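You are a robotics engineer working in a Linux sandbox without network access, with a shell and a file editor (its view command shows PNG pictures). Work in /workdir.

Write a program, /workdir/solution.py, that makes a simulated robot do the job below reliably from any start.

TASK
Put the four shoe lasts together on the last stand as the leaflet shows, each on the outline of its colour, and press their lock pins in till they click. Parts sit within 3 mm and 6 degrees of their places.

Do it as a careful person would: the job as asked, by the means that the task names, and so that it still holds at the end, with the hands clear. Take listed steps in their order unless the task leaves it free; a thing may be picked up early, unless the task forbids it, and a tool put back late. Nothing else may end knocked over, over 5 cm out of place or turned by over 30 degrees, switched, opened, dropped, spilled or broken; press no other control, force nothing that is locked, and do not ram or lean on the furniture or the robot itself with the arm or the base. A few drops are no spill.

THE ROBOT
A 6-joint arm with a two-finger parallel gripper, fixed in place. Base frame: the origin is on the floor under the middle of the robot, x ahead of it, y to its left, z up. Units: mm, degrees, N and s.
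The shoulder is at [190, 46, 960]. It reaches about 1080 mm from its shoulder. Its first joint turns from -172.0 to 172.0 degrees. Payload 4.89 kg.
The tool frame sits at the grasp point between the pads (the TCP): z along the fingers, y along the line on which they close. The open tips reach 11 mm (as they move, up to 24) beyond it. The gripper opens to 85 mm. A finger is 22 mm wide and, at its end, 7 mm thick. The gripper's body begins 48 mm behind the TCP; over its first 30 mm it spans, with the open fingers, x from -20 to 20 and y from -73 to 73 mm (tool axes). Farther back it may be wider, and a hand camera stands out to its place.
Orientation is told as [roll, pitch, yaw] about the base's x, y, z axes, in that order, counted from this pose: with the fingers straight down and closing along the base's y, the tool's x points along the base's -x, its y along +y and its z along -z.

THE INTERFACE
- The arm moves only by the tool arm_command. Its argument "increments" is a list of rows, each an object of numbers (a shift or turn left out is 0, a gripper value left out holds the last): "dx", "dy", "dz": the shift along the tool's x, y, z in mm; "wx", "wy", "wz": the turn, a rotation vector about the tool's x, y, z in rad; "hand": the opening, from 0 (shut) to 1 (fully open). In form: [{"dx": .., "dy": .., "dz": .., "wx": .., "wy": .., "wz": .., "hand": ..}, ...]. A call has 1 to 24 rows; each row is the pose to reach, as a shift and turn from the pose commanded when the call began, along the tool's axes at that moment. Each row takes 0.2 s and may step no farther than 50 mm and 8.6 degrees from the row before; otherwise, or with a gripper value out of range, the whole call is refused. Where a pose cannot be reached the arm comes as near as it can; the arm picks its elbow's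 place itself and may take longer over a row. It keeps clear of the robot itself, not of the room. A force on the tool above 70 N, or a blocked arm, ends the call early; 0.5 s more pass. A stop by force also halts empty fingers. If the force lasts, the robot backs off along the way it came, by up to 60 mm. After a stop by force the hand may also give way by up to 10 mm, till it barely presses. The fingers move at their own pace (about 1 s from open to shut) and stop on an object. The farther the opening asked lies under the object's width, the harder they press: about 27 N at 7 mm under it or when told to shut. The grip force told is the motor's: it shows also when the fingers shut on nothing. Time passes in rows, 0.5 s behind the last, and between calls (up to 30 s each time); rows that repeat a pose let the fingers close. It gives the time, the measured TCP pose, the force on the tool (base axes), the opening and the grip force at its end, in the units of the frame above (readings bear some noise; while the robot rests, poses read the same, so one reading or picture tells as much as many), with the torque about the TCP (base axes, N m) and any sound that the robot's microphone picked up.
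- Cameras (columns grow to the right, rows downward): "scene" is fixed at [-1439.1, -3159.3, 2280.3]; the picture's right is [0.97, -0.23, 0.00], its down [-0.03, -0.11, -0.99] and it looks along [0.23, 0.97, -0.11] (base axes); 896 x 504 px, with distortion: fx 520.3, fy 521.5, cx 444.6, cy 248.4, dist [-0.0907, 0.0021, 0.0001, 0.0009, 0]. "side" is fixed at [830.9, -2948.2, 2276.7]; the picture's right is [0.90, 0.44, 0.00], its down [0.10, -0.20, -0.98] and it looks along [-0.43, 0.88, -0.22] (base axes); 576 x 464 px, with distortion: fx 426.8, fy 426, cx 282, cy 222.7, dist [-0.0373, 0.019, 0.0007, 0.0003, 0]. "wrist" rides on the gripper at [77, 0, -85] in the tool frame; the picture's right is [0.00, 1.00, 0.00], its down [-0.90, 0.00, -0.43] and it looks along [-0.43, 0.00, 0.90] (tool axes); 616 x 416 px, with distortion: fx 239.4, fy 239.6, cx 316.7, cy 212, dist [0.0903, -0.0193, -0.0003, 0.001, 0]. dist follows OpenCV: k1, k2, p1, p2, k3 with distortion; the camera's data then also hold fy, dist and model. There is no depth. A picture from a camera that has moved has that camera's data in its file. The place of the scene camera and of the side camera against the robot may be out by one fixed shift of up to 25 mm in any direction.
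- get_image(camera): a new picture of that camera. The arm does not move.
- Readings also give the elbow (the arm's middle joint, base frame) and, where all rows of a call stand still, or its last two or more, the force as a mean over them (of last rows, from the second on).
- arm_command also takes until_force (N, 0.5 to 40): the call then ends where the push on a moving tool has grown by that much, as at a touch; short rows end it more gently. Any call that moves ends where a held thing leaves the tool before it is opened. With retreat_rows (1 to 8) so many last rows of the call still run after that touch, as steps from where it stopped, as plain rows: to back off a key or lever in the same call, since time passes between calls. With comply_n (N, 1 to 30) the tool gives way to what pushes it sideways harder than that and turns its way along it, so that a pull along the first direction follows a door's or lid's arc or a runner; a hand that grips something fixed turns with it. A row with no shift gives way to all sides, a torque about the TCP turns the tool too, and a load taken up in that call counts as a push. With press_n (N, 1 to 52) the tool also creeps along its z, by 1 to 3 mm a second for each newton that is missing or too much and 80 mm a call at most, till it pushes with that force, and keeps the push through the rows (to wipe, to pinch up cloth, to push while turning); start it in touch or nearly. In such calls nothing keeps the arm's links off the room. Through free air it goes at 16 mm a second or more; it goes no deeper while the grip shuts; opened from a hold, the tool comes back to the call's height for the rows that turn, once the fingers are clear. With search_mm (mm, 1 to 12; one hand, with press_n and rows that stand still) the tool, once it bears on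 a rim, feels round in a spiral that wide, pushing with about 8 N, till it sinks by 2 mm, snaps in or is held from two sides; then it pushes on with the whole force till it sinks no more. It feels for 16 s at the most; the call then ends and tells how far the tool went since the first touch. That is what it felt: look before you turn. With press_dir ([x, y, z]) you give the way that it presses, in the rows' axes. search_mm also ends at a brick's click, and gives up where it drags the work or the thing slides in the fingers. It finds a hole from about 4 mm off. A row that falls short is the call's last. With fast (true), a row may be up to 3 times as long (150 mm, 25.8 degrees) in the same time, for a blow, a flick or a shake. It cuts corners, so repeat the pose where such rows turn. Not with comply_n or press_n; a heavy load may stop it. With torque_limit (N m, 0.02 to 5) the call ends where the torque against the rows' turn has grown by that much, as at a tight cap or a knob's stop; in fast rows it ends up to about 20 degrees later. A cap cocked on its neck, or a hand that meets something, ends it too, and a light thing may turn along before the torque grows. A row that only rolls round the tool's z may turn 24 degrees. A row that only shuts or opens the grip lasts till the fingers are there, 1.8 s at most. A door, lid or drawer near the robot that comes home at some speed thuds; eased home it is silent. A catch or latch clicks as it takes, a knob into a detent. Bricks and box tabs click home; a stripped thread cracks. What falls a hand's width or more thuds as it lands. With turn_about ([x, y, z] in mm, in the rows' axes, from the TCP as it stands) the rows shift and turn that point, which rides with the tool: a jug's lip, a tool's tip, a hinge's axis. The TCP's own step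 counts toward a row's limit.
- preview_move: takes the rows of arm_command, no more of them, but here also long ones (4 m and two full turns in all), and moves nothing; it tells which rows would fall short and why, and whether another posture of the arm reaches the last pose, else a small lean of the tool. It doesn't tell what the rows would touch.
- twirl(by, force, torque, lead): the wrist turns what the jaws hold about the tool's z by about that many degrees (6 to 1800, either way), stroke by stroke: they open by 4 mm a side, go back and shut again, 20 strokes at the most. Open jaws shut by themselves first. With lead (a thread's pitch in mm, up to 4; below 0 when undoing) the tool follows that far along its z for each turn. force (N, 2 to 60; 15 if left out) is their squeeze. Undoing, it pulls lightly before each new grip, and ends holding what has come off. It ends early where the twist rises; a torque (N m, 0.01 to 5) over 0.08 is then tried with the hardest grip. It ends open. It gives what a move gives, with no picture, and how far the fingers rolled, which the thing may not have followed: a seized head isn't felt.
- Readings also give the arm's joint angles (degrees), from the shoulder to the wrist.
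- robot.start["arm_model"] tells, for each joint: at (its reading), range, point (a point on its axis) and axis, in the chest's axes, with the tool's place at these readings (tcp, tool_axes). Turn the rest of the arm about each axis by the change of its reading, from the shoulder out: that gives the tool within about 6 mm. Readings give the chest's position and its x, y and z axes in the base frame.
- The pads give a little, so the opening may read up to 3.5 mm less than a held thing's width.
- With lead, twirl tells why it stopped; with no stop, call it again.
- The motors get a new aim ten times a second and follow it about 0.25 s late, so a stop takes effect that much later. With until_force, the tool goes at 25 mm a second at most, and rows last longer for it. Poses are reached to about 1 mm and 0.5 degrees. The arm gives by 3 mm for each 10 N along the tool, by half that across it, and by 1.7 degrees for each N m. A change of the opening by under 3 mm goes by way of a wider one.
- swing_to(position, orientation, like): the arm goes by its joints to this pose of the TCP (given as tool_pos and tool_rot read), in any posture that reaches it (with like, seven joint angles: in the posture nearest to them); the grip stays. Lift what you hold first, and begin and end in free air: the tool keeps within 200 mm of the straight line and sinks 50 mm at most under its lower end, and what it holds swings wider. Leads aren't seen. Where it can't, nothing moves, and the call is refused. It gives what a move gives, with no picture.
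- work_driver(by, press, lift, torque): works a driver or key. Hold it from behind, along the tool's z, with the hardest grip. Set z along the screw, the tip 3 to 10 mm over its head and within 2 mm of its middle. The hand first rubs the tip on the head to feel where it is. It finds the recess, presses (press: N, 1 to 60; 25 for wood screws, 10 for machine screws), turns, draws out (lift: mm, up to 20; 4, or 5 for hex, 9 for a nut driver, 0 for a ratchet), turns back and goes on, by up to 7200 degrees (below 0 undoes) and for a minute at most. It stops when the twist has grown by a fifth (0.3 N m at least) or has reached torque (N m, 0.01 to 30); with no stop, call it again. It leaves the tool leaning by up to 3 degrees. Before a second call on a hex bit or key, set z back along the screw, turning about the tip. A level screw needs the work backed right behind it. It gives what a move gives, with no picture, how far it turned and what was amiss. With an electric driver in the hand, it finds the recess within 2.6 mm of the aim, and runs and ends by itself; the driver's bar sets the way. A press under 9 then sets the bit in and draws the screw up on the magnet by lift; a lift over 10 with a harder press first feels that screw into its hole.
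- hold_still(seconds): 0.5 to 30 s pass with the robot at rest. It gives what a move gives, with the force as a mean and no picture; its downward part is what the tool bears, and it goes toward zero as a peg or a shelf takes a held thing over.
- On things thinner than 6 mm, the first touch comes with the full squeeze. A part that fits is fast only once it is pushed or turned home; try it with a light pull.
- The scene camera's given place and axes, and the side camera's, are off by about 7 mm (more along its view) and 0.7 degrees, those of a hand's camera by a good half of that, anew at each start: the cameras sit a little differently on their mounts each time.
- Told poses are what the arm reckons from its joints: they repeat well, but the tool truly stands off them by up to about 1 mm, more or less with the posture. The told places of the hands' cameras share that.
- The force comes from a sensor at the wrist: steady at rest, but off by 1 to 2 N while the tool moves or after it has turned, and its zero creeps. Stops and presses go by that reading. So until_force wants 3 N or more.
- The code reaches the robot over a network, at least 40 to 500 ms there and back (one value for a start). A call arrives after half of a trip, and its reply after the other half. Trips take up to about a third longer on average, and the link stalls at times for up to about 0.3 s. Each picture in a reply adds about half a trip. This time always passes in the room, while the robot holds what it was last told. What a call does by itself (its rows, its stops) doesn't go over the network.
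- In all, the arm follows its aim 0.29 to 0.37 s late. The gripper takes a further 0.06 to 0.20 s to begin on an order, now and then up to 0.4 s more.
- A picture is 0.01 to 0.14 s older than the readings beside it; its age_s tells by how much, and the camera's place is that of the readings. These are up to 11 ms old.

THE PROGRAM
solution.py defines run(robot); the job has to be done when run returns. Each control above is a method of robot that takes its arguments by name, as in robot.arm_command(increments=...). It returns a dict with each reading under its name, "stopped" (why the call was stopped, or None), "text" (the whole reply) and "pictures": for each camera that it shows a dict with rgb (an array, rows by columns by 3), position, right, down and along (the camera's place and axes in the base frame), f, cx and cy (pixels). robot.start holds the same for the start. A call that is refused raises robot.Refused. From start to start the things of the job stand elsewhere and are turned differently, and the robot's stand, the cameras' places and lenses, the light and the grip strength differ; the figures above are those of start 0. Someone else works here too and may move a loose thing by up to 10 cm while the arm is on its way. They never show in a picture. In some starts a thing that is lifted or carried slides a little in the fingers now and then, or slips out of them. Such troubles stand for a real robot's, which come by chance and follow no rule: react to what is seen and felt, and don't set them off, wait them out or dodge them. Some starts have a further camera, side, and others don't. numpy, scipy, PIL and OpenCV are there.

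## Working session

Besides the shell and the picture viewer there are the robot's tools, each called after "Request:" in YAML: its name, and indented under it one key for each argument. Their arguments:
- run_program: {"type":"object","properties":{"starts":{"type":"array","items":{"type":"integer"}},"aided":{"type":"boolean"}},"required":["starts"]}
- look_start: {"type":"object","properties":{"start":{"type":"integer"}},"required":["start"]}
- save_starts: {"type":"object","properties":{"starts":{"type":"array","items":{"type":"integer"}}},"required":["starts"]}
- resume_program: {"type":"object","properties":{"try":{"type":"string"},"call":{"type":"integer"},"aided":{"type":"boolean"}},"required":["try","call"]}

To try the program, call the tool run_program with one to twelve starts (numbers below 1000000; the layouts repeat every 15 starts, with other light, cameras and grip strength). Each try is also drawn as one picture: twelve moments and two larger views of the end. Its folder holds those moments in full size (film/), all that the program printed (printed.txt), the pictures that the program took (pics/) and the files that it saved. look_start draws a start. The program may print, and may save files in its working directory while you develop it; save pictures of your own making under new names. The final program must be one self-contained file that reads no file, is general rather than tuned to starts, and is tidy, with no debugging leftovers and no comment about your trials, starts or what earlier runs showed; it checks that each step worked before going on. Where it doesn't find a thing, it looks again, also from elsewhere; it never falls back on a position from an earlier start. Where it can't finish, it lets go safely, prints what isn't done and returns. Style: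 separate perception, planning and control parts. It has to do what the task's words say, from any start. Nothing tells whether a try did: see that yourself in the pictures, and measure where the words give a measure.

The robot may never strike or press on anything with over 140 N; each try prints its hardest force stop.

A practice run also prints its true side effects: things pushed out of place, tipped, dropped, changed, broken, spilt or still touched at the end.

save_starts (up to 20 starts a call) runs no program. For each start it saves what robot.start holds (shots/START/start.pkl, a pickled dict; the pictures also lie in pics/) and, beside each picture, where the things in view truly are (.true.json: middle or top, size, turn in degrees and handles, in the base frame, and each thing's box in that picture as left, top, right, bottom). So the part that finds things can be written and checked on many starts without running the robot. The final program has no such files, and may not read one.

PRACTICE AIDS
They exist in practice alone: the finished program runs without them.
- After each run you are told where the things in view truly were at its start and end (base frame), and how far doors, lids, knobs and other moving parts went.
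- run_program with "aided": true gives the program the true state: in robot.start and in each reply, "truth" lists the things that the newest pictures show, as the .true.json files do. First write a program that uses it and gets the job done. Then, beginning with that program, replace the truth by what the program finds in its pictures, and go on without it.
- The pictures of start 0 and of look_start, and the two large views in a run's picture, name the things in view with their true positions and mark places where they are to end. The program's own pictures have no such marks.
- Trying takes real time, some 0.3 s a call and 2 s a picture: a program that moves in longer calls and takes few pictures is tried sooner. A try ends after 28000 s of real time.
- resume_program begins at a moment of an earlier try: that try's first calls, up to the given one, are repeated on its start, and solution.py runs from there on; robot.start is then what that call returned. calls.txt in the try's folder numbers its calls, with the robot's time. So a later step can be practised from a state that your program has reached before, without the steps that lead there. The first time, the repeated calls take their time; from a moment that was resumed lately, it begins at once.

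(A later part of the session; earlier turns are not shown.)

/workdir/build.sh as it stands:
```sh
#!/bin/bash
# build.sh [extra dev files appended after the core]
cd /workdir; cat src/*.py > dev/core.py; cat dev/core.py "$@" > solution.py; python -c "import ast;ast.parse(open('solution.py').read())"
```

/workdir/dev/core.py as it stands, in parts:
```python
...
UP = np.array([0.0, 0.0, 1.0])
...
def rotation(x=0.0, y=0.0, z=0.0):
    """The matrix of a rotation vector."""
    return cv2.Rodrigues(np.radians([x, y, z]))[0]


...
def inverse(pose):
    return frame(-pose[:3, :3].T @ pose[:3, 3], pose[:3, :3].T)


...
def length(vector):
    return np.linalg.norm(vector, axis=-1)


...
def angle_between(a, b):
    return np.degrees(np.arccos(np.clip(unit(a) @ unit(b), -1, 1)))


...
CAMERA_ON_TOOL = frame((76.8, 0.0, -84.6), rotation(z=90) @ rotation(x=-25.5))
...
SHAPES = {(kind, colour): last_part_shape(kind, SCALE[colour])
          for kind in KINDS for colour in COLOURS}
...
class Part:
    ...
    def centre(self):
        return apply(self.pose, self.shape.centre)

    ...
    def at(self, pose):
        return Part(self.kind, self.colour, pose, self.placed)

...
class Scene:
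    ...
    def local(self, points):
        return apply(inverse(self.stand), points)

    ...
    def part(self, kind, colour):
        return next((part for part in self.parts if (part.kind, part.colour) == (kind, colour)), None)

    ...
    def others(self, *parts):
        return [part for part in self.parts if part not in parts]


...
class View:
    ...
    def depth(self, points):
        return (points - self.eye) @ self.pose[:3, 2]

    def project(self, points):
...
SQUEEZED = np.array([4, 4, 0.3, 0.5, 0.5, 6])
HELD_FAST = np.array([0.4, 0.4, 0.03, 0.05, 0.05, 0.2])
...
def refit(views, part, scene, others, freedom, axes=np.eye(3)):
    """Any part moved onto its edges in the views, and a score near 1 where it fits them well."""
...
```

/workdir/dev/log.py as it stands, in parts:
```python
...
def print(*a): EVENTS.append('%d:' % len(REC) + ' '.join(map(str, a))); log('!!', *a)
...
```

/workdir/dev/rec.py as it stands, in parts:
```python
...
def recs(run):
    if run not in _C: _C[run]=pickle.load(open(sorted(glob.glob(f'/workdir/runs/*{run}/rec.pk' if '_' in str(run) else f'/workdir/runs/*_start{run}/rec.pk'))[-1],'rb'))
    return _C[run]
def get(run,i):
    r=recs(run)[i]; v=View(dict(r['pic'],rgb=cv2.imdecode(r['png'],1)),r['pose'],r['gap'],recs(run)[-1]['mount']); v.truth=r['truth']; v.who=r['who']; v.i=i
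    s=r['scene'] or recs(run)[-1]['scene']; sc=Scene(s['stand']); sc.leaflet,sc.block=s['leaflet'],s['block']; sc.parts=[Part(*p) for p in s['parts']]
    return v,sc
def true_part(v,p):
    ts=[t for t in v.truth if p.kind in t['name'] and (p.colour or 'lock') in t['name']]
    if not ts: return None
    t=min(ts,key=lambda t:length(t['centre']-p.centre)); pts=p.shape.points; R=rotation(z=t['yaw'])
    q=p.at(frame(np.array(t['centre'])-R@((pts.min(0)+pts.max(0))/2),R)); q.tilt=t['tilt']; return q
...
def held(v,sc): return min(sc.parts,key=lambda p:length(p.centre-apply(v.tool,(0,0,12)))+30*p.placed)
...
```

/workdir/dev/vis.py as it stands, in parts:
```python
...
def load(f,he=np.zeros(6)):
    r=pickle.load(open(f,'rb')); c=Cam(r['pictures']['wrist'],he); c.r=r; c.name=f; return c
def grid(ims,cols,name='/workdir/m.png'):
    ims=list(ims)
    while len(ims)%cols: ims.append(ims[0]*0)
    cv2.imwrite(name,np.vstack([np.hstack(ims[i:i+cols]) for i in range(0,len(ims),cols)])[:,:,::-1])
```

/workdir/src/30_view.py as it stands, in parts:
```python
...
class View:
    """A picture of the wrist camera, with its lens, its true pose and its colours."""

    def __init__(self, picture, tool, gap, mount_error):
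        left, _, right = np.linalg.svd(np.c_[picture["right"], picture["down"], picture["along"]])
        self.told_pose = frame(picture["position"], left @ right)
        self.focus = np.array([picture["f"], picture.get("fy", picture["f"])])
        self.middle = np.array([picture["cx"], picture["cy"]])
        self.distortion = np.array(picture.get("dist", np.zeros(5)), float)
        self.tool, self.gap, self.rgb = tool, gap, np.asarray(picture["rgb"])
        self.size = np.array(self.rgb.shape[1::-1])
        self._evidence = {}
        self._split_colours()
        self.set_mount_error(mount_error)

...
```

```bash
cd /workdir; grep -v "^   top" runs/013_start67/printed.txt | grep -E "plain|comply|search|stopped" | cut -c1-220 | head -6; cat src/62_room.py src/60_kin.py
```

```text
(0, 2.7)plain t176 [ 0.5  0.4 -0.5 -0.6 -0.1 -0.1] [-0.8 -5.6  2.6] 
(0, 2.7)comply t183 [ 0.6  0.5  0.7 -0.8  0.2 -0.2] [ 2.  -2.9 -2.1] 
(0, 2.7)search t193 [ 0.  -0.2 -0.6  0.1 -0.6  0.3] [0.5 0.3 1. ] stopped in row 2: it sank and bears again, or is held from t
(2.7, 0)plain t200 [ 1.9 -0.3 -0.4 -0.2  0.4 -0.2] [-4.3 -1.5  4.7] 
(2.7, 0)comply t206 [ 1.6 -0.2 -0.4 -0.1  0.2  0.3] [-0.5  0.3  0.4] 
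(2.7, 0)search t221 [-0.2 -0.8 -0.7  0.  -1.   0. ] [ 1.6 -0.7  0.1] stopped in row 2: it sank and bears again, or is held from t
# ======================================================================================
# Planning: room for the hand
# ======================================================================================

OUTWARD = np.vstack([circle(np.cos(np.radians(rise)), np.sin(np.radians(rise)), count)
                     for rise, count in ((0, 32), (14, 16), (28, 16), (45, 12), (65, 8), (90, 1))])
FIXED_BOXES = [STAND_BOX, BENCH_BOX,
               ((-600, -800, -12), (-436, 1500, 1500)),  # the wall behind
               ((-600, -800, -12), (1500, -626, 1500)),  # the wall at the green end
               ((-432, 604, -12), (270, 690, 20)),  # other work, low at first
               ((-432, 690, -12), (270, 1500, 110)),
               ((-432, 680, -12), (-140, 1500, 260))]
ARM_RADIUS, BODY_BERTH, AMPLE = 62.0, 4.0, 25.0


@lru_cache(maxsize=None)
def hand_points(gap):
    """Points all over the hand in the tool frame, and the berth to be given to each."""
    fingers = np.vstack([filled(solid, 6.0 if len(solid) < 12 else 11.0) for solid in finger_solids(gap)])
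    body = np.vstack([box_points(low, high, 20.0) for low, high in BODY_BOXES])
    return np.vstack([fingers, body]), np.r_[np.zeros(len(fingers)), np.full(len(body), BODY_BERTH)]


class Obstacle:
    """The convex hull of a thing, with all the space beneath it."""

    def __init__(self, pose, corners):
        points = apply(pose, corners)
        self.normals = OUTWARD @ rotation(z=heading(pose[:3, 0])).T
        self.offsets = (points @ self.normals.T).max(0)
        self.low, self.high = np.r_[points.min(0)[:2], -np.inf], points.max(0)

    def distances(self, points):
        return (points @ self.normals.T - self.offsets).max(1)


class Room:
    """The free space over the bench. A pose that is free can be reached from straight above."""

    def __init__(self, scene, kinematics, without=()):
        self.kinematics = kinematics
        things = [(scene.stand, box_corners(*box)) for box in FIXED_BOXES]
        things += [(scene.leaflet, LEAFLET), (scene.block, box_corners(*BLOCK_BOX))]
        things += [(part.pose, part.shape.hull) for part in scene.others(*without)]
        self.obstacles = [Obstacle(pose, corners) for pose, corners in things if pose is not None]

    def clearance(self, tool, gap, load=None, also=()):
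        """How near the arm, the hand and a load (points in the tool frame) come to anything."""
        if not self.kinematics.reaches(tool):
            return -np.inf
        points, berths = hand_points(round(gap))
        groups = [(apply(tool, points), berths), (self.kinematics.solve(tool)[1], ARM_RADIUS)]
        if load is not None:
            groups.append((apply(tool, load), 0.0))
        least = AMPLE
        for points, berths in groups:
            low, high = points.min(0) - np.max(berths), points.max(0) + np.max(berths)
            for obstacle in itertools.chain(also, self.obstacles):
                if max((obstacle.low - high).max(), (low - obstacle.high).max()) < least:
                    least = min(least, (obstacle.distances(points) - berths).min())
        return least

    def opening(self, part, grasp):
        """The finger gap that leaves most play round a part, and what tightness costs; or None."""
        tool = part.pose @ grasp.pose
        if not self.kinematics.reaches(shifted(tool, UP * 45), spare=3) or self.clearance(tool, grasp.width) < 0.8:
            return None
        itself = [Obstacle(part.pose, part.shape.hull)]
        best, most = None, 1.0
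        for gap in np.unique(np.minimum(grasp.width + np.array([6, 10, 15, 22, 32, 44]), FULL_GAP)):
            play = min(self.clearance(shifted(tool, UP * 4), gap, also=itself), 7.0)
            if play > most + 0.3:
                best, most = gap, play
            elif best is not None:
                break
        return None if best is None else (best, 14 / most - 2)

    def raised(self, tool, height):
        """The tool lifted to a height and, where it must be, drawn in till the arm reaches it."""
        lifted = shifted(tool, UP * max(height - tool[2, 3], 0))
        inward = unit((self.kinematics.base - tool[:3, 3]) * [1, 1, 0])
        options = (shifted(lifted, inward * draw) for draw in range(0, 200, 4))
        return next((pose for pose in options if self.kinematics.reaches(pose)), lifted)

    def route(self, start, goal, gap, load=None, height=0.0):
        """Way-points up from start, across at this height or more, and down to goal; or None."""
        height = max(height, min(start[2, 3], goal[2, 3]))
        options = [(rise + detour, way) for rise in (0, 25, 40, 60, 80, 100, 130, 170, 220, 280)
                   for detour, way in self._crossings(*(self.raised(pose, height + rise) for pose in (start, goal)))]
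        best, most = None, 0.0
        for _, way in sorted(options, key=lambda option: option[0]):
            legs = (self.kinematics.between(a, b, 20, 6) for a, b in zip(way, way[1:]))
            nearest = AMPLE
            for pose in itertools.chain(way, itertools.chain.from_iterable(legs)):
                nearest = min(nearest, self.clearance(pose, gap, load))
                if nearest <= most + 1.5:
                    break
            else:
                best, most = way + [goal], nearest
            if most >= 17:
                break
        return best

    def _crossings(self, start, goal):
        """The straight way and some that bend towards the middle of the arm's reach, with costs."""
        def drawn(pose, share):
            outward = (pose[:3, 3] - self.kinematics.base) * [1, 1, 0]
            return shifted(pose, share * (580 * unit(outward) - outward))

        yield 0, [start, goal]
        for share in (0.25, 0.6):
            yield 90 + 150 * share, [start, drawn(start, share), goal]
            yield 90 + 150 * share, [start, drawn(goal, share), goal]
            yield 130 + 150 * share, [start, drawn(start, share), drawn(goal, share), goal]
        poses = self.kinematics.between(start, goal)
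        yield 200, [start, drawn(poses[(len(poses) - 1) // 2], 1.0), goal]

    def viewpoints(self, target, distance, count, tool, taken=()):
        """Free poses that see a target from sides as unlike as can be, in a handy order."""
        neutral, bearing = self.kinematics.neutral_yaw(target), self.kinematics.bearing(target)
        poses = [looking_at(target, tool_axes(neutral + yaw, lean, towards), distance)
                 for yaw in range(-150, 151, 30)
                 for lean, towards in ((0, 0), (18, neutral + yaw), (20, bearing), (35, bearing))]
        poses = [pose for pose in poses if self.clearance(pose, FULL_GAP) >= 20]
        sights = [apply(pose, CAMERA_ON_TOOL[:3, 3]) - target for pose in poses]
        yaws = [self.kinematics.coordinates(pose)[5] - self.kinematics.coordinates(tool)[5] for pose in poses]
        used, chosen = [view.eye - target for view in taken], []

        def worth(k):
            novelty = min([angle_between(sights[k], sight) for sight in used] + [40])
            return novelty - abs(yaws[k]) / 25 - 0.6 * max(angle_between(sights[k], UP) - 28, 0)

        for _ in range(min(count, len(poses))):
            chosen.append(max(set(range(len(poses))) - set(chosen), key=worth))
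            used.append(sights[chosen[-1]])
        backwards = sum(yaws[k] for k in chosen) < 0
        return [poses[k] for k in sorted(chosen, key=yaws.__getitem__, reverse=backwards)]


# ======================================================================================
# Planning: the arm's reach
# ======================================================================================

class Kinematics:
    """Closed-form joint angles of the arm in its elbow-up posture."""

    def __init__(self, start):
        model = start["arm_model"]
        point, axis = np.array(model["point"]), np.array(model["axis"])
        self.base = np.array(start["chest position"]) + point[0]
        self.upper_arm = length(np.cross(point[3] - point[1], axis[1]))
        self.forearm = length(np.cross(point[4] - point[3], axis[1]))
        self.side_offset = (point[5] - point[0]) @ axis[1]
        self.wrist_link = abs((point[6] - point[5]) @ axis[5])
        self.hand_length = (np.array(model["tcp"]) - point[5]) @ axis[6]
        self.roll_limit = model["range"][6][1] - 3.0

    def solve(self, tool):
        """The last joint's angle and points along the wrist and forearm, or None if out of reach."""
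        x_axis, y_axis, z_axis = tool[:3, :3].T
        wrist = tool[:3, 3] - self.hand_length * z_axis - self.base
        if length(wrist[:2]) < 270:
            return None
        first = heading(wrist) - np.degrees(np.arcsin(self.side_offset / length(wrist[:2])))
        ahead, left, _ = rotation(z=first).T
        link = unit(np.cross(z_axis, left))
        joint = wrist - self.wrist_link * link - self.side_offset * left
        a, b, span = self.upper_arm, self.forearm, length(joint)
        bend = np.degrees(np.arccos(np.clip((span ** 2 - a * a - b * b) / (2 * a * b), -1, 1)))
        if not 18 < bend < 152 or abs(z_axis @ left) > 0.93 or joint @ ahead < 150:
            return None
        raised = np.arctan2(joint[2], joint @ ahead) + np.arccos((span ** 2 + a * a - b * b) / (2 * a * span))
        elbow = a * (np.cos(raised) * ahead + np.sin(raised) * UP)
        roll = np.degrees(np.arctan2(y_axis @ link, -x_axis @ link))
        spots = [wrist, wrist - self.wrist_link * link, joint + 60 * left, joint,
                 0.75 * joint + 0.25 * elbow]
        return roll, np.array(spots) + self.base

    def reaches(self, tool, spare=0.0):
        solution = self.solve(tool)
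        return solution is not None and abs(solution[0]) <= self.roll_limit - spare

    def bearing(self, position):
        """The heading of a place from the first joint's axis."""
        return heading(position - self.base)

    def neutral_yaw(self, position):
        """The yaw of a downward tool at which the last joint stands in its middle."""
        distance = max(length((position - self.base)[:2]), 2 * self.side_offset)
        return self.bearing(position) - np.degrees(np.arcsin(self.side_offset / distance))

    def coordinates(self, tool):
        """Position, lean and yaw; the yaw is unwrapped so that it tells the last joint's side."""
        lean = least_turn(-UP, tool[:3, 2])
        yaw = heading(-rotation(*lean).T @ tool[:3, 0])
        solution = self.solve(tool)
        near = self.neutral_yaw(tool[:3, 3]) - (solution[0] if solution else 0.0)
        return np.r_[tool[:3, 3], lean[:2], near + wrapped(yaw - near)]

    def between(self, start, goal, stride=40.0, turn=7.5):
        """Poses from just after start to goal that never roll the last joint past its stops."""
        a, b = self.coordinates(start), self.coordinates(goal)
        angle = length((b - a)[3:5]) + abs((b - a)[5])
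        count = max(1, int(np.ceil(max(length((b - a)[:3]) / stride, angle / turn) - 1e-6)))
        return [frame(c[:3], rotation(c[3], c[4]) @ tool_axes(c[5]))
                for c in np.linspace(a, b, count + 1)[1:]]


def looking_at(target, axes, distance, slant=12.0):
    """The tool pose whose camera sees a target at this distance, slanted to the tool's z."""
    ray = rotation(y=-slant) @ UP
    return frame(target - axes @ (CAMERA_ON_TOOL[:3, 3] + distance * ray), axes)
```

```bash
cd /workdir; f=runs/012_start66/log.txt; n=$(grep -n "slid of" $f | head -1 | cut -d: -f1); sed -n "$((n-18)),+52p" $f | grep -v "LOOK\|travel<"| cut -c1-190 | sed 's/the force on the tool changed/F/'
```

```text
  refit approach of score 0.94 [-0.2  0.3 -0.   0.   0.   0. ] TRUE-me [-0.6  0.7 -0.8] yaw -0 tilt 0/0
    grip<approach t286 [ 104.3 -292.    95.5] short [ 0.6 -0.1  0.5 -0.1  0.1 -0.2] F [0.9 1.6 1.3] gap 71.0 0.1   
    approach t290 [ 104.4 -292.8   16.7] short [ 0.6  0.4  0.7 -0.1  0.1 -0.2] F [ 0.   0.1 -0.3] gap 71.0 0.1   
    lower<approach t292 [ 105.3 -291.9    9.6] short [ 0.3 -0.2  0.2 -0.1  0.1  0.1] F [-0.1  0.2 -0.1] gap 71.0 0.0   
    grip<grip<fit t295 [ 105.2 -292.     9.9] short [ 0.4 -0.1  0.5 -0.1  0.1  0.1] F [0.  0.2 0.1] gap 55.1 35.6   
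  refit grip<fit of score 0.98 [-0.4 -0.1  0.  -0.3  0.7 -0.4] TRUE-me [-0.2  0.8 -0.8] yaw 0 tilt 0/1
    carry_over<fit t301 [108.1 132.7 109.8] short [ 0.8 -0.7 -0.1 -0.   0.2  0. ] F [1.2 2.4 0.8] gap 55.1 35.4   
  refit in_hand<check_hold<carry_over of score 0.97 [ 0.8 -0.4 -0.  -0.  -0.   0.1] TRUE-me [ 0.2  1.  -0.7] yaw -0 tilt 1/0
    fit t304 [ 48.1 132.3 105.7] short [ 0.8 -0.3 -0.2  0.   0.1  0. ] F [1.2 1.9 1.3] gap 55.1 35.4   
    lower<fit t306 [ 48.3 132.3  93.7] short [ 1.3 -0.6 -0.3  0.   0.1  0.1] F [-0.3  0.1 -1. ] gap 55.1 35.8   
    lower<fit t309 [ 49.3 131.5  83.8] short [ 0.9 -0.   0.6  0.1 -0.1  0.1] F [-0.7 -0.2  0.8] gap 55.1 35.9   
  refit in_hand<check_hold<fit of score 0.42 [ 2.  -0.2 -0.  -0.  -0.1  0.7] TRUE-me [-2.   0.5  0.3] yaw -1 tilt 6/0
!! slid of [ 0.6 -0.6  1.3 -0.2 -5.9  0.2] TRUE-me [-0.5  0.9 -0.7] yaw -0 tilt 6/6
!! missed
    fit t312 [ 49.6 131.6 108.1] short [ 0.6 -0.1  0.2  0.1  0.   0.1] F [-0.1  0.  -1.6] gap 55.1 35.2   
    carry_over<fit t314 [107.1 131.7 108.8] short [ 1.3 -0.3  0.2  0.2  0.1 -0.2] F [ 0.1 -0.2  0.1] gap 0.0 27.9 row 5: the held thing left the tool;   
    withdraw<abandon<check_hold t317 [107.2 131.7 188.7] short [-0.1  0.  -0.1 -0.   0.  -0. ] F [-0.2 -0.3 -0.7] gap 0.0 27.6   
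!! lose of TRUE-me [ 58.4   1.1 -26. ] yaw 0 tilt 6/0
!! the part slipped out of the fingers
UPDATE 0.8s 16 gh* gf gi yi yf* yh* bi bf bh* oi oh* _p _p _p _p of/8 []
MOVE fit of [155.9 143.5   6.2] tilt 8 cost 2.8 lean 8 width 55.3 gap 85 axis [ 0. -1.  0.] tip [48.5  0.1  8.5]
  refit approach of score 0.90 [ 0.1  0.   0.   0.  -0.   0.1] TRUE-me [-1.   0.9 -1. ] yaw -0 tilt 8/8
    grip<approach t338 [156.3 141.8 109.4] short [-0.   0.2  0.2 -0.1  0.1  0.1] F [-2.2 -4.2 -3.8] gap 85.1 0.0   
    approach t343 [156.3 142.   30.1] short [-0.2  0.  -0.1 -0.1  0.1  0. ] F [-0.5 -0.2 -0.6] gap 85.1 0.1   
    lower<approach t344 [156.5 141.7  24.5] short [-0.6  0.3  0.2 -0.3  0.1  0.1] F [0.1 0.1 0.2] gap 85.1 0.1   
    grip<grip<fit t347 [156.  141.7  27.6] short [-0.1  0.3  3.3 -0.   0.1  0.1] F [-1.4  1.2  6.3] gap 52.8 35.4   
  refit grip<fit of score 0.99 [ 0.5 -1.  -0.3  0.4  0.2  0.1] TRUE-me [-0.5  0.8 -0.7] yaw -1 tilt 8/8
    carry_over<fit t350 [105.1 130.6 120.4] short [ 0.1  0.2  0.3  0.1 -0.1  0.1] F [ 0.9  0.3 -0.4] gap 52.8 35.7   
  refit in_hand<check_hold<carry_over of score 1.00 [-0.   0.4  0.   0.  -0.  -0. ] TRUE-me [-0.4  0.2 -0.2] yaw -0 tilt 0/0
    fit t353 [ 45.3 131.  116.3] short [-0.1 -0.2  0.2  0.1 -0.1  0.1] F [ 1.1 -0.1 -0.1] gap 52.8 36.5   
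    lower<fit t356 [ 45.1 131.  103.9] short [-0.  -0.3  0.   0.2 -0.1  0.3] F [-0.2  0.5 -0.6] gap 52.8 35.4   
    lower<fit t358 [ 45.5 130.8  93.2] short [-0.3 -0.3  0.2  0.1  0.1  0. ] F [ 0.4 -0.3 -1.5] gap 52.8 35.8   
  refit in_hand<check_hold<fit of score 1.00 [-0.   0.6  0.   0.  -0.   0. ] TRUE-me [0.1 0.1 0. ] yaw 0 tilt 0/0
    lower<set_down<fit t363 [ 44.7 130.8  31.9] short [ 0.2 -0.2  2.5  0.1  0.1 -0.1] F [-1.9  0.2  5.2] gap 52.8 35.6   
    grip<release<fit t365 [ 44.6 130.9  31.9] short [ 0.3 -0.3  2.5  0.1  0.1 -0.1] F [-0.7  0.1  0.5] gap 67.7 0.1   
    withdraw<release<fit t367 [ 45.3 130.5 109.7] short [-0.4  0.1  0.3  0.1  0.1 -0.1] F [-0.5 -0.5 -0.5] gap 67.7 0.0   
```

```bash
cd /workdir; python - <<'E'
import re
p='src/30_view.py'; s=open(p).read()
s=s.replace("def __init__(self, picture, tool, gap, mount_error):","def __init__(self, picture, gap, mount_error):")
s=s.replace("""        self.tool, self.gap, self.rgb = tool, gap, np.asarray(picture["rgb"])
""","""        self.tool = self.told_pose @ inverse(CAMERA_ON_TOOL)
        self.gap, self.rgb = gap, np.asarray(picture["rgb"])
""")
open(p,'w').write(s)
p='dev/rec.py'; s=open(p).read()
s=s.replace("r['pose'],r['gap']","r['gap']"); open(p,'w').write(s)
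E
grep -n "View(" dev/data.py dev/chaos.py; cat dev/data.py; ./build.sh; cd dev; export OMP_NUM_THREADS=1; cat > t24.py <<'E'
from rec import *
np.set_printoptions(precision=2)
cs=[]
for f in glob.glob('/workdir/shots/*/start.pkl'):
    s=pickle.load(open(f,'rb')); v=View(s['pictures']['wrist'],85,np.eye(4)); cs.append(v.tool[:3,3]-s['tool_pos'])
print(len(cs),np.mean(cs,0),np.abs(cs).max(0))
E={k:[] for k in 'ABCD'}; H=[]
for run in ('012_start12','012_start64','012_start66','012_start67','012_start70'):
    R=recs(run)
    for i,r in enumerate(R[:-1]):
        if r['who'].startswith('grip<fit') and R[i+1]['who'].startswith('check_hold<carry'):
            v,sc=get(run,i); p=held(v,sc); o=sc.others(p)
            if p.kind in('heel','pin'): continue
            g=refit([v],p,sc,o,SQUEEZED)[0]; v2,_=get(run,i+1)
            a=p.at(v2.tool@inverse(v.tool)@g.pose); b=refit([v2],a,sc,o,HELD_FAST,v2.tool[:3,:3])[0]
            h=sc.part('heel',p.colour); h2,s=refit([v2],h,sc,[q for q in o if q is not h]+[a],[1,1,.02,.02,.02,1])
            tp,th=true_part(v2,a),true_part(v2,h)
            if th is None or tp is None or tp.tilt>2 or abs(tp.centre[2]-a.centre[2])>2: continue
            d=lambda t,e:(t.centre-e.centre)[:2]
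            for k,(x,y) in zip('ABCD',((a,h),(b,h),(a,h2),(b,h2))): E[k].append(d(tp,x)-d(th,y))
            H.append(np.r_[d(th,h),d(h2,h),s,(v2.tool[:3,0]@sc.stand[:3,0]),d(b,a)])
for k in E: print(k,len(E[k]),np.mean(E[k],0),np.std(E[k],0),np.abs(E[k]).max(0))
print(np.array(H)[:24])
E
python t24.py
```

```text
dev/data.py:9:        r=pickle.load(open(f,'rb')); v=View(r['pictures']['wrist'],r['pose'],r['gap'],e); v.name=f.split('/')[-1][:-4]; v.truth=r['truth']; v.r=r; views.append(v)
from core import *
import pickle,glob,time,re
exec(open('/workdir/dev/aid.py').read())
from vis import grid
def load_run(n):
    d=sorted(glob.glob(f'/workdir/runs/*_start{n}'))[-1] if isinstance(n,int) else '/workdir/runs/'+n
    e,stand=pickle.load(open(d+'/cal.pk','rb')); views=[]
    for f in sorted(glob.glob(d+'/*.pkl')):
        r=pickle.load(open(f,'rb')); v=View(r['pictures']['wrist'],r['pose'],r['gap'],e); v.name=f.split('/')[-1][:-4]; v.truth=r['truth']; v.r=r; views.append(v)
    things={}
    for v in views:
        for t in v.truth:
            if not any(k[0]==t['name'] and length(np.subtract(k[1],t['centre']))<4 for k in things): things[t['name'],tuple(t['centre'])]=t
    return stand,views,list(things.values())
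15 [-0.04 -0.06 -0.15] [1.58 0.59 0.96]
A 37 [-0.29 -0.17] [0.62 0.36] [1.4  1.04]
B 37 [-0.24 -0.16] [0.63 0.36] [1.46 1.  ]
C 37 [ 0.02 -0.14] [0.66 0.31] [1.6  0.81]
D 37 [ 0.08 -0.12] [0.62 0.3 ] [1.48 0.77]
[[ 0.64  0.81  0.38  0.31  0.93  1.   -0.22  0.08]
 [ 1.19  0.81  0.56  0.38  1.   -1.   -0.18 -0.06]
 [ 0.41  0.81  0.02 -0.06  1.   -1.   -0.02 -0.03]
 [ 1.86  0.81  1.7   0.05  1.    1.    0.14 -0.03]
 [ 0.86  0.74 -0.    0.    0.    1.   -0.11  0.02]
 [ 1.41  0.81 -0.    0.    0.    1.   -0.08 -0.08]
 [ 0.64  0.81 -0.    0.    0.    1.   -0.04 -0.02]
 [ 0.95  0.68 -0.02  0.5   0.72  1.   -0.13  0.07]
 [ 0.5   0.68  0.    0.    0.    1.    0.03 -0.04]
 [ 0.13  0.68  0.1  -0.25  1.   -1.   -0.03 -0.02]
 [ 0.32  0.68  0.07 -0.19  0.64  1.   -0.18  0.08]
 [ 0.5   0.61  0.    0.    0.    1.   -0.12 -0.  ]
 [ 0.13  0.68  2.26 -0.32  1.   -1.    0.03  0.01]
 [ 0.32  0.68  0.   -0.    0.    1.   -0.04  0.02]
 [ 0.95  0.68  0.    0.    0.    1.   -0.16 -0.  ]
 [-0.12  0.56  0.02 -0.08  0.64  1.   -0.16  0.07]
 [-0.67  0.55 -0.16 -0.05  1.   -1.   -0.08 -0.03]
 [-0.67  0.55 -0.68  0.16  1.    0.99 -0.13  0.09]
 [-0.39  0.56  0.05  0.02  0.92  1.    0.1  -0.03]
 [ 0.16  0.56 -0.    0.    0.    1.   -0.09 -0.1 ]
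 [-0.67  0.55  0.    0.    0.    1.   -0.11 -0.05]
 [ 0.88  0.56  2.59  0.14  0.9  -1.    0.13  0.03]
 [ 0.2   0.7   0.85 -0.04  1.    1.   -0.06 -0.01]
 [-0.06  0.7   0.58 -0.02  1.    1.    0.03 -0.03]]
```

```bash
cd /workdir; sed -i "s/r\['pose'\],r\['gap'\],e/r['gap'],e/" dev/data.py; python - <<'E'
import re,glob,numpy as np
np.set_printoptions(precision=2,suppress=True)
P=[]
for f in glob.glob('runs/012_start[0-9][0-9]/log.txt'):
    L=[(l.split()[0],np.array(re.search(r'short \[(.*?)\]',l)[1].split(),float),'row' in l) for l in open(f) if ' short ' in l]
    for a,b,c in zip(L,L[1:],L[2:]):
        if (a[0],b[0],c[0])==('fit','lower<fit','lower<fit') and not c[2]: P.append((a[1],b[1],c[1]))
P=np.array(P); print(len(P),P.mean(0),P.std(0),sep='\n')
for i,j in ((0,1),(1,2),(0,2)): print((P[:,i]*P[:,j]).sum(0)/(P[:,i]**2).sum(0))
for g in (0,.5,.7,1): print(g,np.sqrt(((P[:,1]-g*P[:,0])**2).mean(0)),np.sqrt(((P[:,2]-g*P[:,1])**2).mean(0)),np.sqrt(((P[:,2]-g*(P[:,1]+P[:,0])/2)**2).mean(0)))
E
```

```text
73
[[ 0.64 -0.22 -0.32 -0.01 -0.05 -0.1 ]
 [ 0.65 -0.31 -0.2  -0.05 -0.04 -0.08]
 [ 0.76 -0.15 -0.09  0.   -0.07 -0.07]]
[[1.65 0.53 0.49 0.17 0.16 0.27]
 [1.62 0.56 0.52 0.19 0.18 0.32]
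 [1.56 0.53 0.56 0.19 0.19 0.29]]
[0.97 0.94 0.71 0.52 0.59 0.98]
[0.97 0.7  0.65 0.4  0.4  0.78]
[0.95 0.64 0.48 0.3  0.32 0.81]
0 [1.74 0.64 0.56 0.19 0.18 0.33] [1.73 0.55 0.56 0.19 0.2  0.3 ] [1.73 0.55 0.56 0.19 0.2  0.3 ]
0.5 [0.89 0.43 0.39 0.17 0.15 0.22] [0.9  0.35 0.44 0.17 0.19 0.18] [0.89 0.38 0.45 0.17 0.19 0.19]
0.7 [0.58 0.37 0.37 0.18 0.15 0.19] [0.6  0.33 0.43 0.18 0.19 0.16] [0.59 0.35 0.45 0.18 0.19 0.17]
1 [0.34 0.35 0.41 0.19 0.17 0.17] [0.38 0.38 0.47 0.21 0.21 0.17] [0.35 0.39 0.49 0.19 0.2  0.16]
```

```bash
cd /workdir; cat src/38_bench.py src/42_search.py dev/chaos.py
```

```text
# ======================================================================================
# Perception: the leaflet and the pin block
# ======================================================================================

def bench_lattice(scene, height, spacing):
    """Rows of points over the whole bench, at this height above it."""
    xs, ys = (np.arange(BENCH_BOX[0][k], BENCH_BOX[1][k] + 25, spacing) for k in (0, 1))
    return apply(scene.stand, np.stack(np.broadcast_arrays(xs[:, None], ys, BENCH_BOX[1][2] + height), -1))


def agreement(views, masks, hidden, lattice):
    """For each point, the share of the views that see it in which it falls on the mask."""
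    votes, count = np.zeros(lattice.shape[:2]), np.zeros(lattice.shape[:2])
    for view, mask, blocked in zip(views, masks, hidden):
        pixels = view.project(lattice)
        weight = view.shows(pixels, blocked) * (view.depth(lattice) > 30) * steepness(view, lattice)
        votes += weight * sample(mask.astype(np.float32), pixels)
        count += weight
    return votes / np.maximum(count, 0.05)


def steepness(view, points):
    """A weight that is 1 for points seen from straight above and 0 from 60 degrees on."""
    return np.maximum(2 * unit(view.eye - points)[..., 2] - 1, 0)


def leaflet_template():
    """Points on the leaflet's dark pictures, weighted against points on the paper round them."""
    dark = np.zeros((300, 420), np.uint8)
    cv2.fillPoly(dark, [np.array(picture) + (210, 0) for picture in LEAFLET_PICTURES], 1)
    groups = [np.argwhere(mask[::14, ::14]) * 14 for mask in (dark > 0, grown(dark, 17) & ~grown(dark, 2))]
    row, column = np.vstack(groups).T
    weights = np.concatenate([np.full(len(group), sign / len(group)) for group, sign in zip(groups, (1, -1))])
    return apply(LEAFLET_PAGE, np.c_[column - 210, row, 0 * row]), weights


def find_leaflet(views, scene):
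    """The leaflet's pose behind the stand, or None."""
    points, weights = leaflet_template()
    darkness = []
    for view in views:
        dimmest = view.rgb.min(2)
        darkness.append(cv2.blur((dimmest < 0.5 * np.percentile(dimmest, 85)).astype(np.float32), (5, 5)))
    best, score = np.array([-250.0, 0.0, 0.0]), 0.0
    for span, step in (((120, 300, 30), 12.0), ((12, 12, 6), 3.0), ((3, 3, 1.5), 1.0)):
        places = box_points(best[:2] - span[:2], best[:2] + span[:2], step)
        places = np.c_[places, np.full(len(places), BENCH_BOX[1][2])]
        for yaw in np.arange(best[2] - span[2], best[2] + span[2] + 0.1, step / 2):
            spots = apply(scene.stand, places[:, None] + points @ rotation(z=yaw).T)
            scores = 0
            for view, dark in zip(views, darkness):
                pixels = view.project(spots)
                scores = scores + (sample(dark, pixels) * view.shows(pixels)) @ weights / len(views)
            if scores.max() > score:
                best, score = np.r_[places[scores.argmax(), :2], yaw], scores.max()
    if score < 0.45:
        return None
    return scene.stand @ frame((*best[:2], BENCH_BOX[1][2]), rotation(z=best[2]))


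def find_block(views, scene):
    """The wooden pin block's pose, or None."""
    lattice = bench_lattice(scene, BLOCK_BOX[1][2], 3.0)
    share = agreement(views, [view.colour_mask("wood") for view in views], [None] * len(views), lattice)
    wood = ndimage.binary_opening(ndimage.binary_fill_holes(share > 0.6), iterations=3)
    labels, count = ndimage.label(wood)
    for label in range(1, count + 1):
        points = lattice[labels == label]
        middle, sides, angle = cv2.minAreaRect(points[:, :2].astype(np.float32))
        if abs(max(sides) - 220) < 25 and abs(min(sides) - 40) < 15:
            foot = points[:, 2].mean() - BLOCK_BOX[1][2]
            return frame((*middle, foot), rotation(z=angle + 90 * (sides[0] > sides[1])))
    return None


def clutter(view, scene):
    """Pixels whose colours mislead: the leaflet and all that lies beyond the bench."""
    low, high = BENCH_BOX
    bench = box_corners((low[0] - 60, low[1] - 60, high[2]), (high[0] - 3, high[1] + 40, high[2]))
    mask = ~view.cover(apply(scene.stand, bench))
    return mask if scene.leaflet is None else mask | view.cover(apply(scene.leaflet, LEAFLET))



ANY_WAY = np.full(6, 50.0)


def screening(view, part, others):
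    """Pixels where other parts stand before this one, or behind it in a like colour."""
    def matters(other):
        alike = part.colour and other.colour and abs(HUE[part.colour] - HUE[other.colour]) < 55
        return alike or length(other.centre - view.eye) < length(part.centre - view.eye)

    return grown(view.silhouette(*[other for other in others if matters(other)]), 1)


def best_views(views, point, count):
    """The nearest views of a point, each from a side of its own."""
    chosen = []
    for view in sorted(views, key=lambda view: length(view.eye - point) * (2 - steepness(view, point))):
        fresh = all(angle_between(view.eye - point, other.eye - point) > 12 for other in chosen)
        if fresh and steepness(view, point) > 0 and view.sees(point + circle(25, 8, 6)).all():
            chosen.append(view)
    return chosen[:count]


class Patch:
    """A blot of colour cut out of a view, to hold silhouettes against."""

    def __init__(self, view, mask, unknown, point):
        pixels = view.project(point + box_corners((-70, -70, -20), (70, 70, 70)))
        low, high = (np.clip(edge, 0, view.size).astype(int) for edge in (pixels.min(0), pixels.max(0)))
        window = np.s_[low[1]:high[1], low[0]:high[0]]
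        labels, _ = ndimage.label(mask[window])
        touched = labels[view.cover(point + circle(8, 0, 8))[window]]
        self.view, self.corner = view, low
        self.known = (~unknown[window] & ~view.hand[window]).astype(np.uint8)
        self.blot = ndimage.binary_fill_holes(np.isin(labels, touched[touched > 0])) * self.known
        self.area = self.blot.sum() * (view.depth(point) / view.focus[0]) ** 2

    def compare(self, part):
        """How well a part's silhouette overlaps the blot, and its offset from it in pixels."""
        drawn = np.zeros_like(self.blot)
        pixels = self.view.project(part.points) - self.corner
        for piece in part.shape.pieces:
            fill_hull(drawn, pixels[piece])
        drawn &= self.known
        seen, model = cv2.moments(self.blot), cv2.moments(drawn)
        if min(seen["m00"], model["m00"]) == 0:
            return 0.0, np.zeros(2)
        offset = [seen[key] / seen["m00"] - model[key] / model["m00"] for key in ("m10", "m01")]
        return np.count_nonzero(drawn & self.blot) / np.count_nonzero(drawn | self.blot), np.array(offset)


def centred_on(patches, part, freedom):
    """The part shifted onto the blots."""
    rows = np.vstack([patch.view.edge_rows(np.tile(part.centre, (2, 1)), np.eye(2), part.centre)[:, :3]
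                      for patch in patches])
    offsets = np.concatenate([patch.compare(part)[1] for patch in patches])
    shift = np.linalg.solve(rows.T @ rows + np.diag(10 / freedom[:3] ** 2), rows.T @ offsets)
    return part.at(shifted(part.pose, shift))


def overlap(patches, part):
    return np.average([patch.compare(part)[0] for patch in patches],
                      weights=[np.sqrt(patch.blot.sum()) for patch in patches])


def resting(kind, colour, axes, point, ground):
    """A part turned so, with its centre over a point and its lowest corner on the ground."""
    shape = SHAPES[kind, colour]
    position = np.r_[(point - axes @ shape.centre)[:2], ground - (shape.hull @ axes[2]).min()]
    return Part(kind, colour, frame(position, axes))


@dataclass
class Stance:
    """A family of poses to search: its upward directions, yaw step, freedom and a handicap."""
    ways: object
    yaw_step: int
    freedom: np.ndarray
    doubt: float


STANDING = Stance(lambda shape: [UP], 20, ON_ITS_BASE, 0.0)
FALLEN = Stance(lambda shape: shape.fallen_ways, 24, np.array([50, 50, 0.3, 2, 2, 50]), 0.05)
LEANING = Stance(lambda shape: sphere_directions(36), 36, ANY_WAY, 0.12)


def identify(patches, point, colour, stance, scene, hints):
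    """The part in this stance that explains some blots best, and its score."""
    def ranked(parts):
        parts = [centred_on(patches, part, stance.freedom) for part in parts]
        return sorted(parts, key=lambda part: -overlap(patches, part))

    views = [patch.view for patch in patches]
    guesses = [resting(kind, colour, rotation(z=yaw) @ rotation(*least_turn(up, UP)), point, scene.ground(point))
               for kind in KINDS if scene.part(kind, colour) is None
               for up in stance.ways(SHAPES[kind, colour]) for yaw in range(0, 360, stance.yaw_step)]
    fits = []
    for guess in ranked(ranked(guesses)[:len(guesses) // 10 + 8])[:len(guesses) // 40 + 4] + hints:
        hidden = [screening(view, guess, scene.parts) for view in views]
        part, share = fit_part(views, hidden, guess, stance.freedom, (8, 6, 4, 4, 2.5, 1.5, 1.5))
        fits.append((part, share * min(0.55 + 0.5 * overlap(patches, part), 1) - stance.doubt))
    return max(fits, key=lambda fit: fit[1])


def stray_colour(view, scene, colour):
    """Solid blots of a colour that the scene doesn't explain, and the pixels left out."""
    blocked = clutter(view, scene) | grown(view.silhouette(*scene.parts), 2)
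    if scene.block is not None and colour in ("orange", "yellow"):
        block = grown(view.cover(apply(scene.block, box_corners(*BLOCK_BOX))), 4)
        blocked |= block & (view.tint(colour)[0] < 0.8 * view.grey)
    mask = view.colour_mask(colour) & ~blocked & ~view.hand
    line_width = int(np.ceil(2.0 * view.focus[0] / (view.eye[2] - scene.stand[2, 3])))
    return mask & grown(~grown(~mask, line_width), line_width + 2), blocked


def stray_blots(views, scene, colour):
    """Places over the bench where the views agree on stray colour, each with its patches."""
    masks, unknown = zip(*[stray_colour(view, scene, colour) for view in views])
    lattice = bench_lattice(scene, 18, 4.0)
    share = cv2.blur(agreement(views, masks, unknown, lattice), (3, 3))
    blots = []
    while share.max() > 0.45 and len(blots) < 5:
        labels, _ = ndimage.label(share > 0.7 * share.max())
        blot = labels == labels.flat[share.argmax()]
        point = lattice[blot].mean(0)
        share[grown(blot, 6)] = 0
        patches = [Patch(view, masks[views.index(view)], unknown[views.index(view)], point)
                   for view in best_views(views, point, 4)]
        patches = [patch for patch in patches if patch.area > 350][:3]
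        if patches:
            blots.append((point, patches))
    return blots


def find_coloured_parts(views, scene, colour):
    """Adds to the scene those parts of a colour that it lacks and that the views show."""
    while any(scene.part(kind, colour) is None for kind in KINDS):
        blots = stray_blots(views, scene, colour)
        fits = [[] for _ in blots]
        for stance, enough in ((STANDING, 0.8), (FALLEN, 0.77), (LEANING, 0.6)):
            for (point, patches), known in zip(blots, fits):
                if stance is not LEANING or len(patches) > 1:
                    known.append(identify(patches, point, colour, stance, scene, [part for part, _ in known]))
            best = sorted([max(known, key=lambda fit: fit[1]) for known in fits], key=lambda fit: fit[1])
            found = {part.kind: part for part, score in best if score > enough}
            if found:
                scene.parts += found.values()
                break
        else:
            return



import os
START = int(os.getcwd().split('start')[-1]) if 'start' in os.getcwd() else 0
RNG = np.random.default_rng(START)
def drop(job, part, height, tilt, where=None):
    lo = job.lookout; pl = Planner(lo.scene, job.arm.kinematics)
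    m = pl.parking(part)
    if m is None or m.grasp.lean > 15: return False
    h = Handler(lo, m); h.approach(); h.grip()
    goal = m.goal if where is None else shifted(m.goal, apply(lo.scene.stand, where) - m.goal[:3, 3])
    c = apply(goal, part.shape.centre)
    for k in range(40):
        g = shifted(nudged(goal, np.r_[0, 0, 0, level_axis(RNG.uniform(0, 360)) * tilt], c), UP * height)
        if h.room.clearance(g @ inverse(h.held), 85) > 10 and h.room.route(job.arm.aim, g @ inverse(h.held), job.arm.gap, apply(h.held, part.shape.hull)): break
        tilt *= 0.97
    h.carry_over(g); job.arm.grip(85); h.withdraw(); lo.lose(part)
    return True
if 900000 <= START < 910000:
    def work(self):
        lo = self.lookout; lo.begin(); sc = lo.scene
        for part in sc.pins + [sc.part(k, COLOURS[RNG.integers(4)]) for k in KINDS]:
            try:
                if drop(self, part, RNG.uniform(30, 60) if part.kind == 'pin' else 90, RNG.uniform(10, 50) if part.kind == 'pin' else 70):
                    lead = lo.leads[0]; views = lo.look_at(lead, 240, 3)
                    ts = [t for r in REC[-3:] for t in r['truth'] if part.kind in t['name'] and (part.colour or 'lock') in t['name']]
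                    ts = [t for t in ts if all(length(t['centre'] - q.centre) > 20 for q in sc.parts)]
                    lo.update(views); lo.leads = []
                    if ts:
                        t = min(ts, key=lambda t: length(t['centre'] - lead)); print('%s t%d d%d' % (pname(part), t['tilt'], length(t['centre'] - lead)))
                        if part.kind == 'pin':
                            lo.look_at(np.array(t['centre']), 185, 3); sc.parts.append(Part('pin', None, frame(t['centre'] - 15 * UP)))
            except Mishap as e: print(e)
    Job.work = work
    is_gone = lambda *a: False
```

```bash
cd /workdir; for s in 900001 900007 900014; do echo == $s; grep -E "^!! [_a-z][a-z] t|UPDATE|LOOK.*look_at" runs/012_start$s/log.txt | awk '/LOOK/{printf "%s ",$2;next} /UPDATE/{o=""; for(i=4;i<=NF;i++) if($i~/\//) o=o" "$i; printf "[%s n=%s%s] ",$2,$3,o; next}{print}' ; done
```

```text
== 900001
[7.2s n=16] 18 19 20 [0.2s n=15] !! _p t67 d13
21 22 23 27 28 29 [0.2s n=15] !! _p t90 d88
30 31 32 36 37 38 [0.3s n=15] !! _p t180 d51
39 40 41 46 47 48 [1.0s n=15 bh/92] !! bh t92 d53
52 53 54 [1.0s n=15 bh/92 of/169] !! of t171 d55
== 900007
[6.9s n=16] 18 19 20 [0.2s n=15] !! _p t180 d61
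21 22 23 28 29 30 [0.2s n=15] !! _p t180 d60
31 32 33 37 38 39 [0.2s n=15] !! _p t180 d53
40 41 42 48 49 50 [1.0s n=16 oh/92] !! oh t92 d52
54 55 56 [0.3s n=16 oh/92] !! bf t0 d98
60 61 62 [0.4s n=16 oh/92 bi/101] !! bi t102 d168
== 900014
[6.7s n=16] 18 19 20 [0.2s n=15] !! _p t90 d19
21 22 23 27 28 29 [0.2s n=15] !! _p t180 d57
30 31 32 36 37 38 [0.2s n=16] !! _p t0 d5
39 40 41 45 46 47 [0.0s n=16] !! _p t180 d62
48 49 50 54 55 56 [0.4s n=16] !! oh t92 d122
60 61 62 [1.7s n=17 gf/174 oh/92] !! gf t180 d18
66 67 68 [0.8s n=17 gf/174 oh/92 gi/101] !! gi t101 d95
```

```bash
cd /workdir/dev; export OMP_NUM_THREADS=1; cat > pins.py <<'E'
from rec import *
CASES=[(900001,18),(900001,27),(900001,36),(900007,18),(900007,28),(900007,37),(900014,18),(900014,27),(900014,36),(900014,45)]
def case(run,i):
    run='012_start%d'%run; vs=[get(run,k)[0] for k in range(i,i+6)]; sc=get(run,i)[1]
    aim=vs[3].eye+185*(vs[3].tool[:3,:3]@rotation(y=-12)@UP)
    t=min((t for v in vs for t in v.truth if t['name']=='lock pin'),key=lambda t:length(t['centre']-aim))
    return vs,sc,t
def crop(v,c,R=30,size=130):
    px=v.project(np.array(c)); r=R*240/v.depth(np.array(c)); g=np.linspace(-r,r,size)
    return cv2.remap(v.rgb,(px[0]+g[None]+0*g[:,None]).astype('f4'),(px[1]+g[:,None]+0*g[None]).astype('f4'),cv2.INTER_CUBIC)
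if __name__=='__main__':
    ims=[]
    for c in CASES:
        vs,sc,t=case(*c); print(c,t['centre'],t['tilt'],t['size'],sc.local(t['centre'])); ims+=[crop(v,t['centre']) for v in vs]
    grid(ims,12); print([angle_between(u,UP).round() for u in SHAPES['pin',None].fallen_ways])
E
python pins.py
```

```text
(900001, 18) [670.0, -486.0, 749.0] 67 [25.0, 25.0, 31.0] [-106.5  350.9   -3.1]
(900001, 27) [323.0, -695.0, 753.0] 90 [25.0, 25.0, 31.0] [239.9 560.8   0.9]
(900001, 36) [899.0, 303.0, 755.0] 180 [25.0, 25.0, 31.0] [-333.4 -438.7    2.9]
(900007, 18) [693.0, 141.0, 755.0] 180 [25.0, 25.0, 31.0] [  72.  -275.9    2.7]
(900007, 28) [870.0, 170.0, 755.0] 180 [25.0, 25.0, 31.0] [-105.  -305.1    2.7]
(900007, 37) [623.0, -636.0, 756.0] 180 [25.0, 25.0, 31.0] [141.2 501.2   3.7]
(900014, 18) [510.0, -394.0, 753.0] 90 [25.0, 25.0, 31.0] [204.3 258.4   0.4]
(900014, 27) [877.0, 265.0, 755.0] 180 [25.0, 25.0, 31.0] [-162.7 -400.6    2.4]
(900014, 36) [582.0, 310.0, 755.0] 0 [25.0, 25.0, 31.0] [ 132.3 -445.6    2.4]
(900014, 45) [469.0, 359.0, 755.0] 180 [25.0, 25.0, 31.0] [ 245.3 -494.6    2.4]
[np.float64(69.0), np.float64(69.0), np.float64(69.0), np.float64(69.0), np.float64(69.0), np.float64(69.0), np.float64(69.0), np.float64(69.0), np.float64(69.0), np.float64(69.0), np.float64(69.0), np.float64(90.0), np.float64(90.0), np.float64(90.0), np.float64(90.0), np.float64(90.0), np.float64(90.0), np.float64(90.0), np.float64(90.0), np.float64(90.0), np.float64(90.0), np.float64(90.0), np.float64(90.0), np.float64(180.0)]
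```

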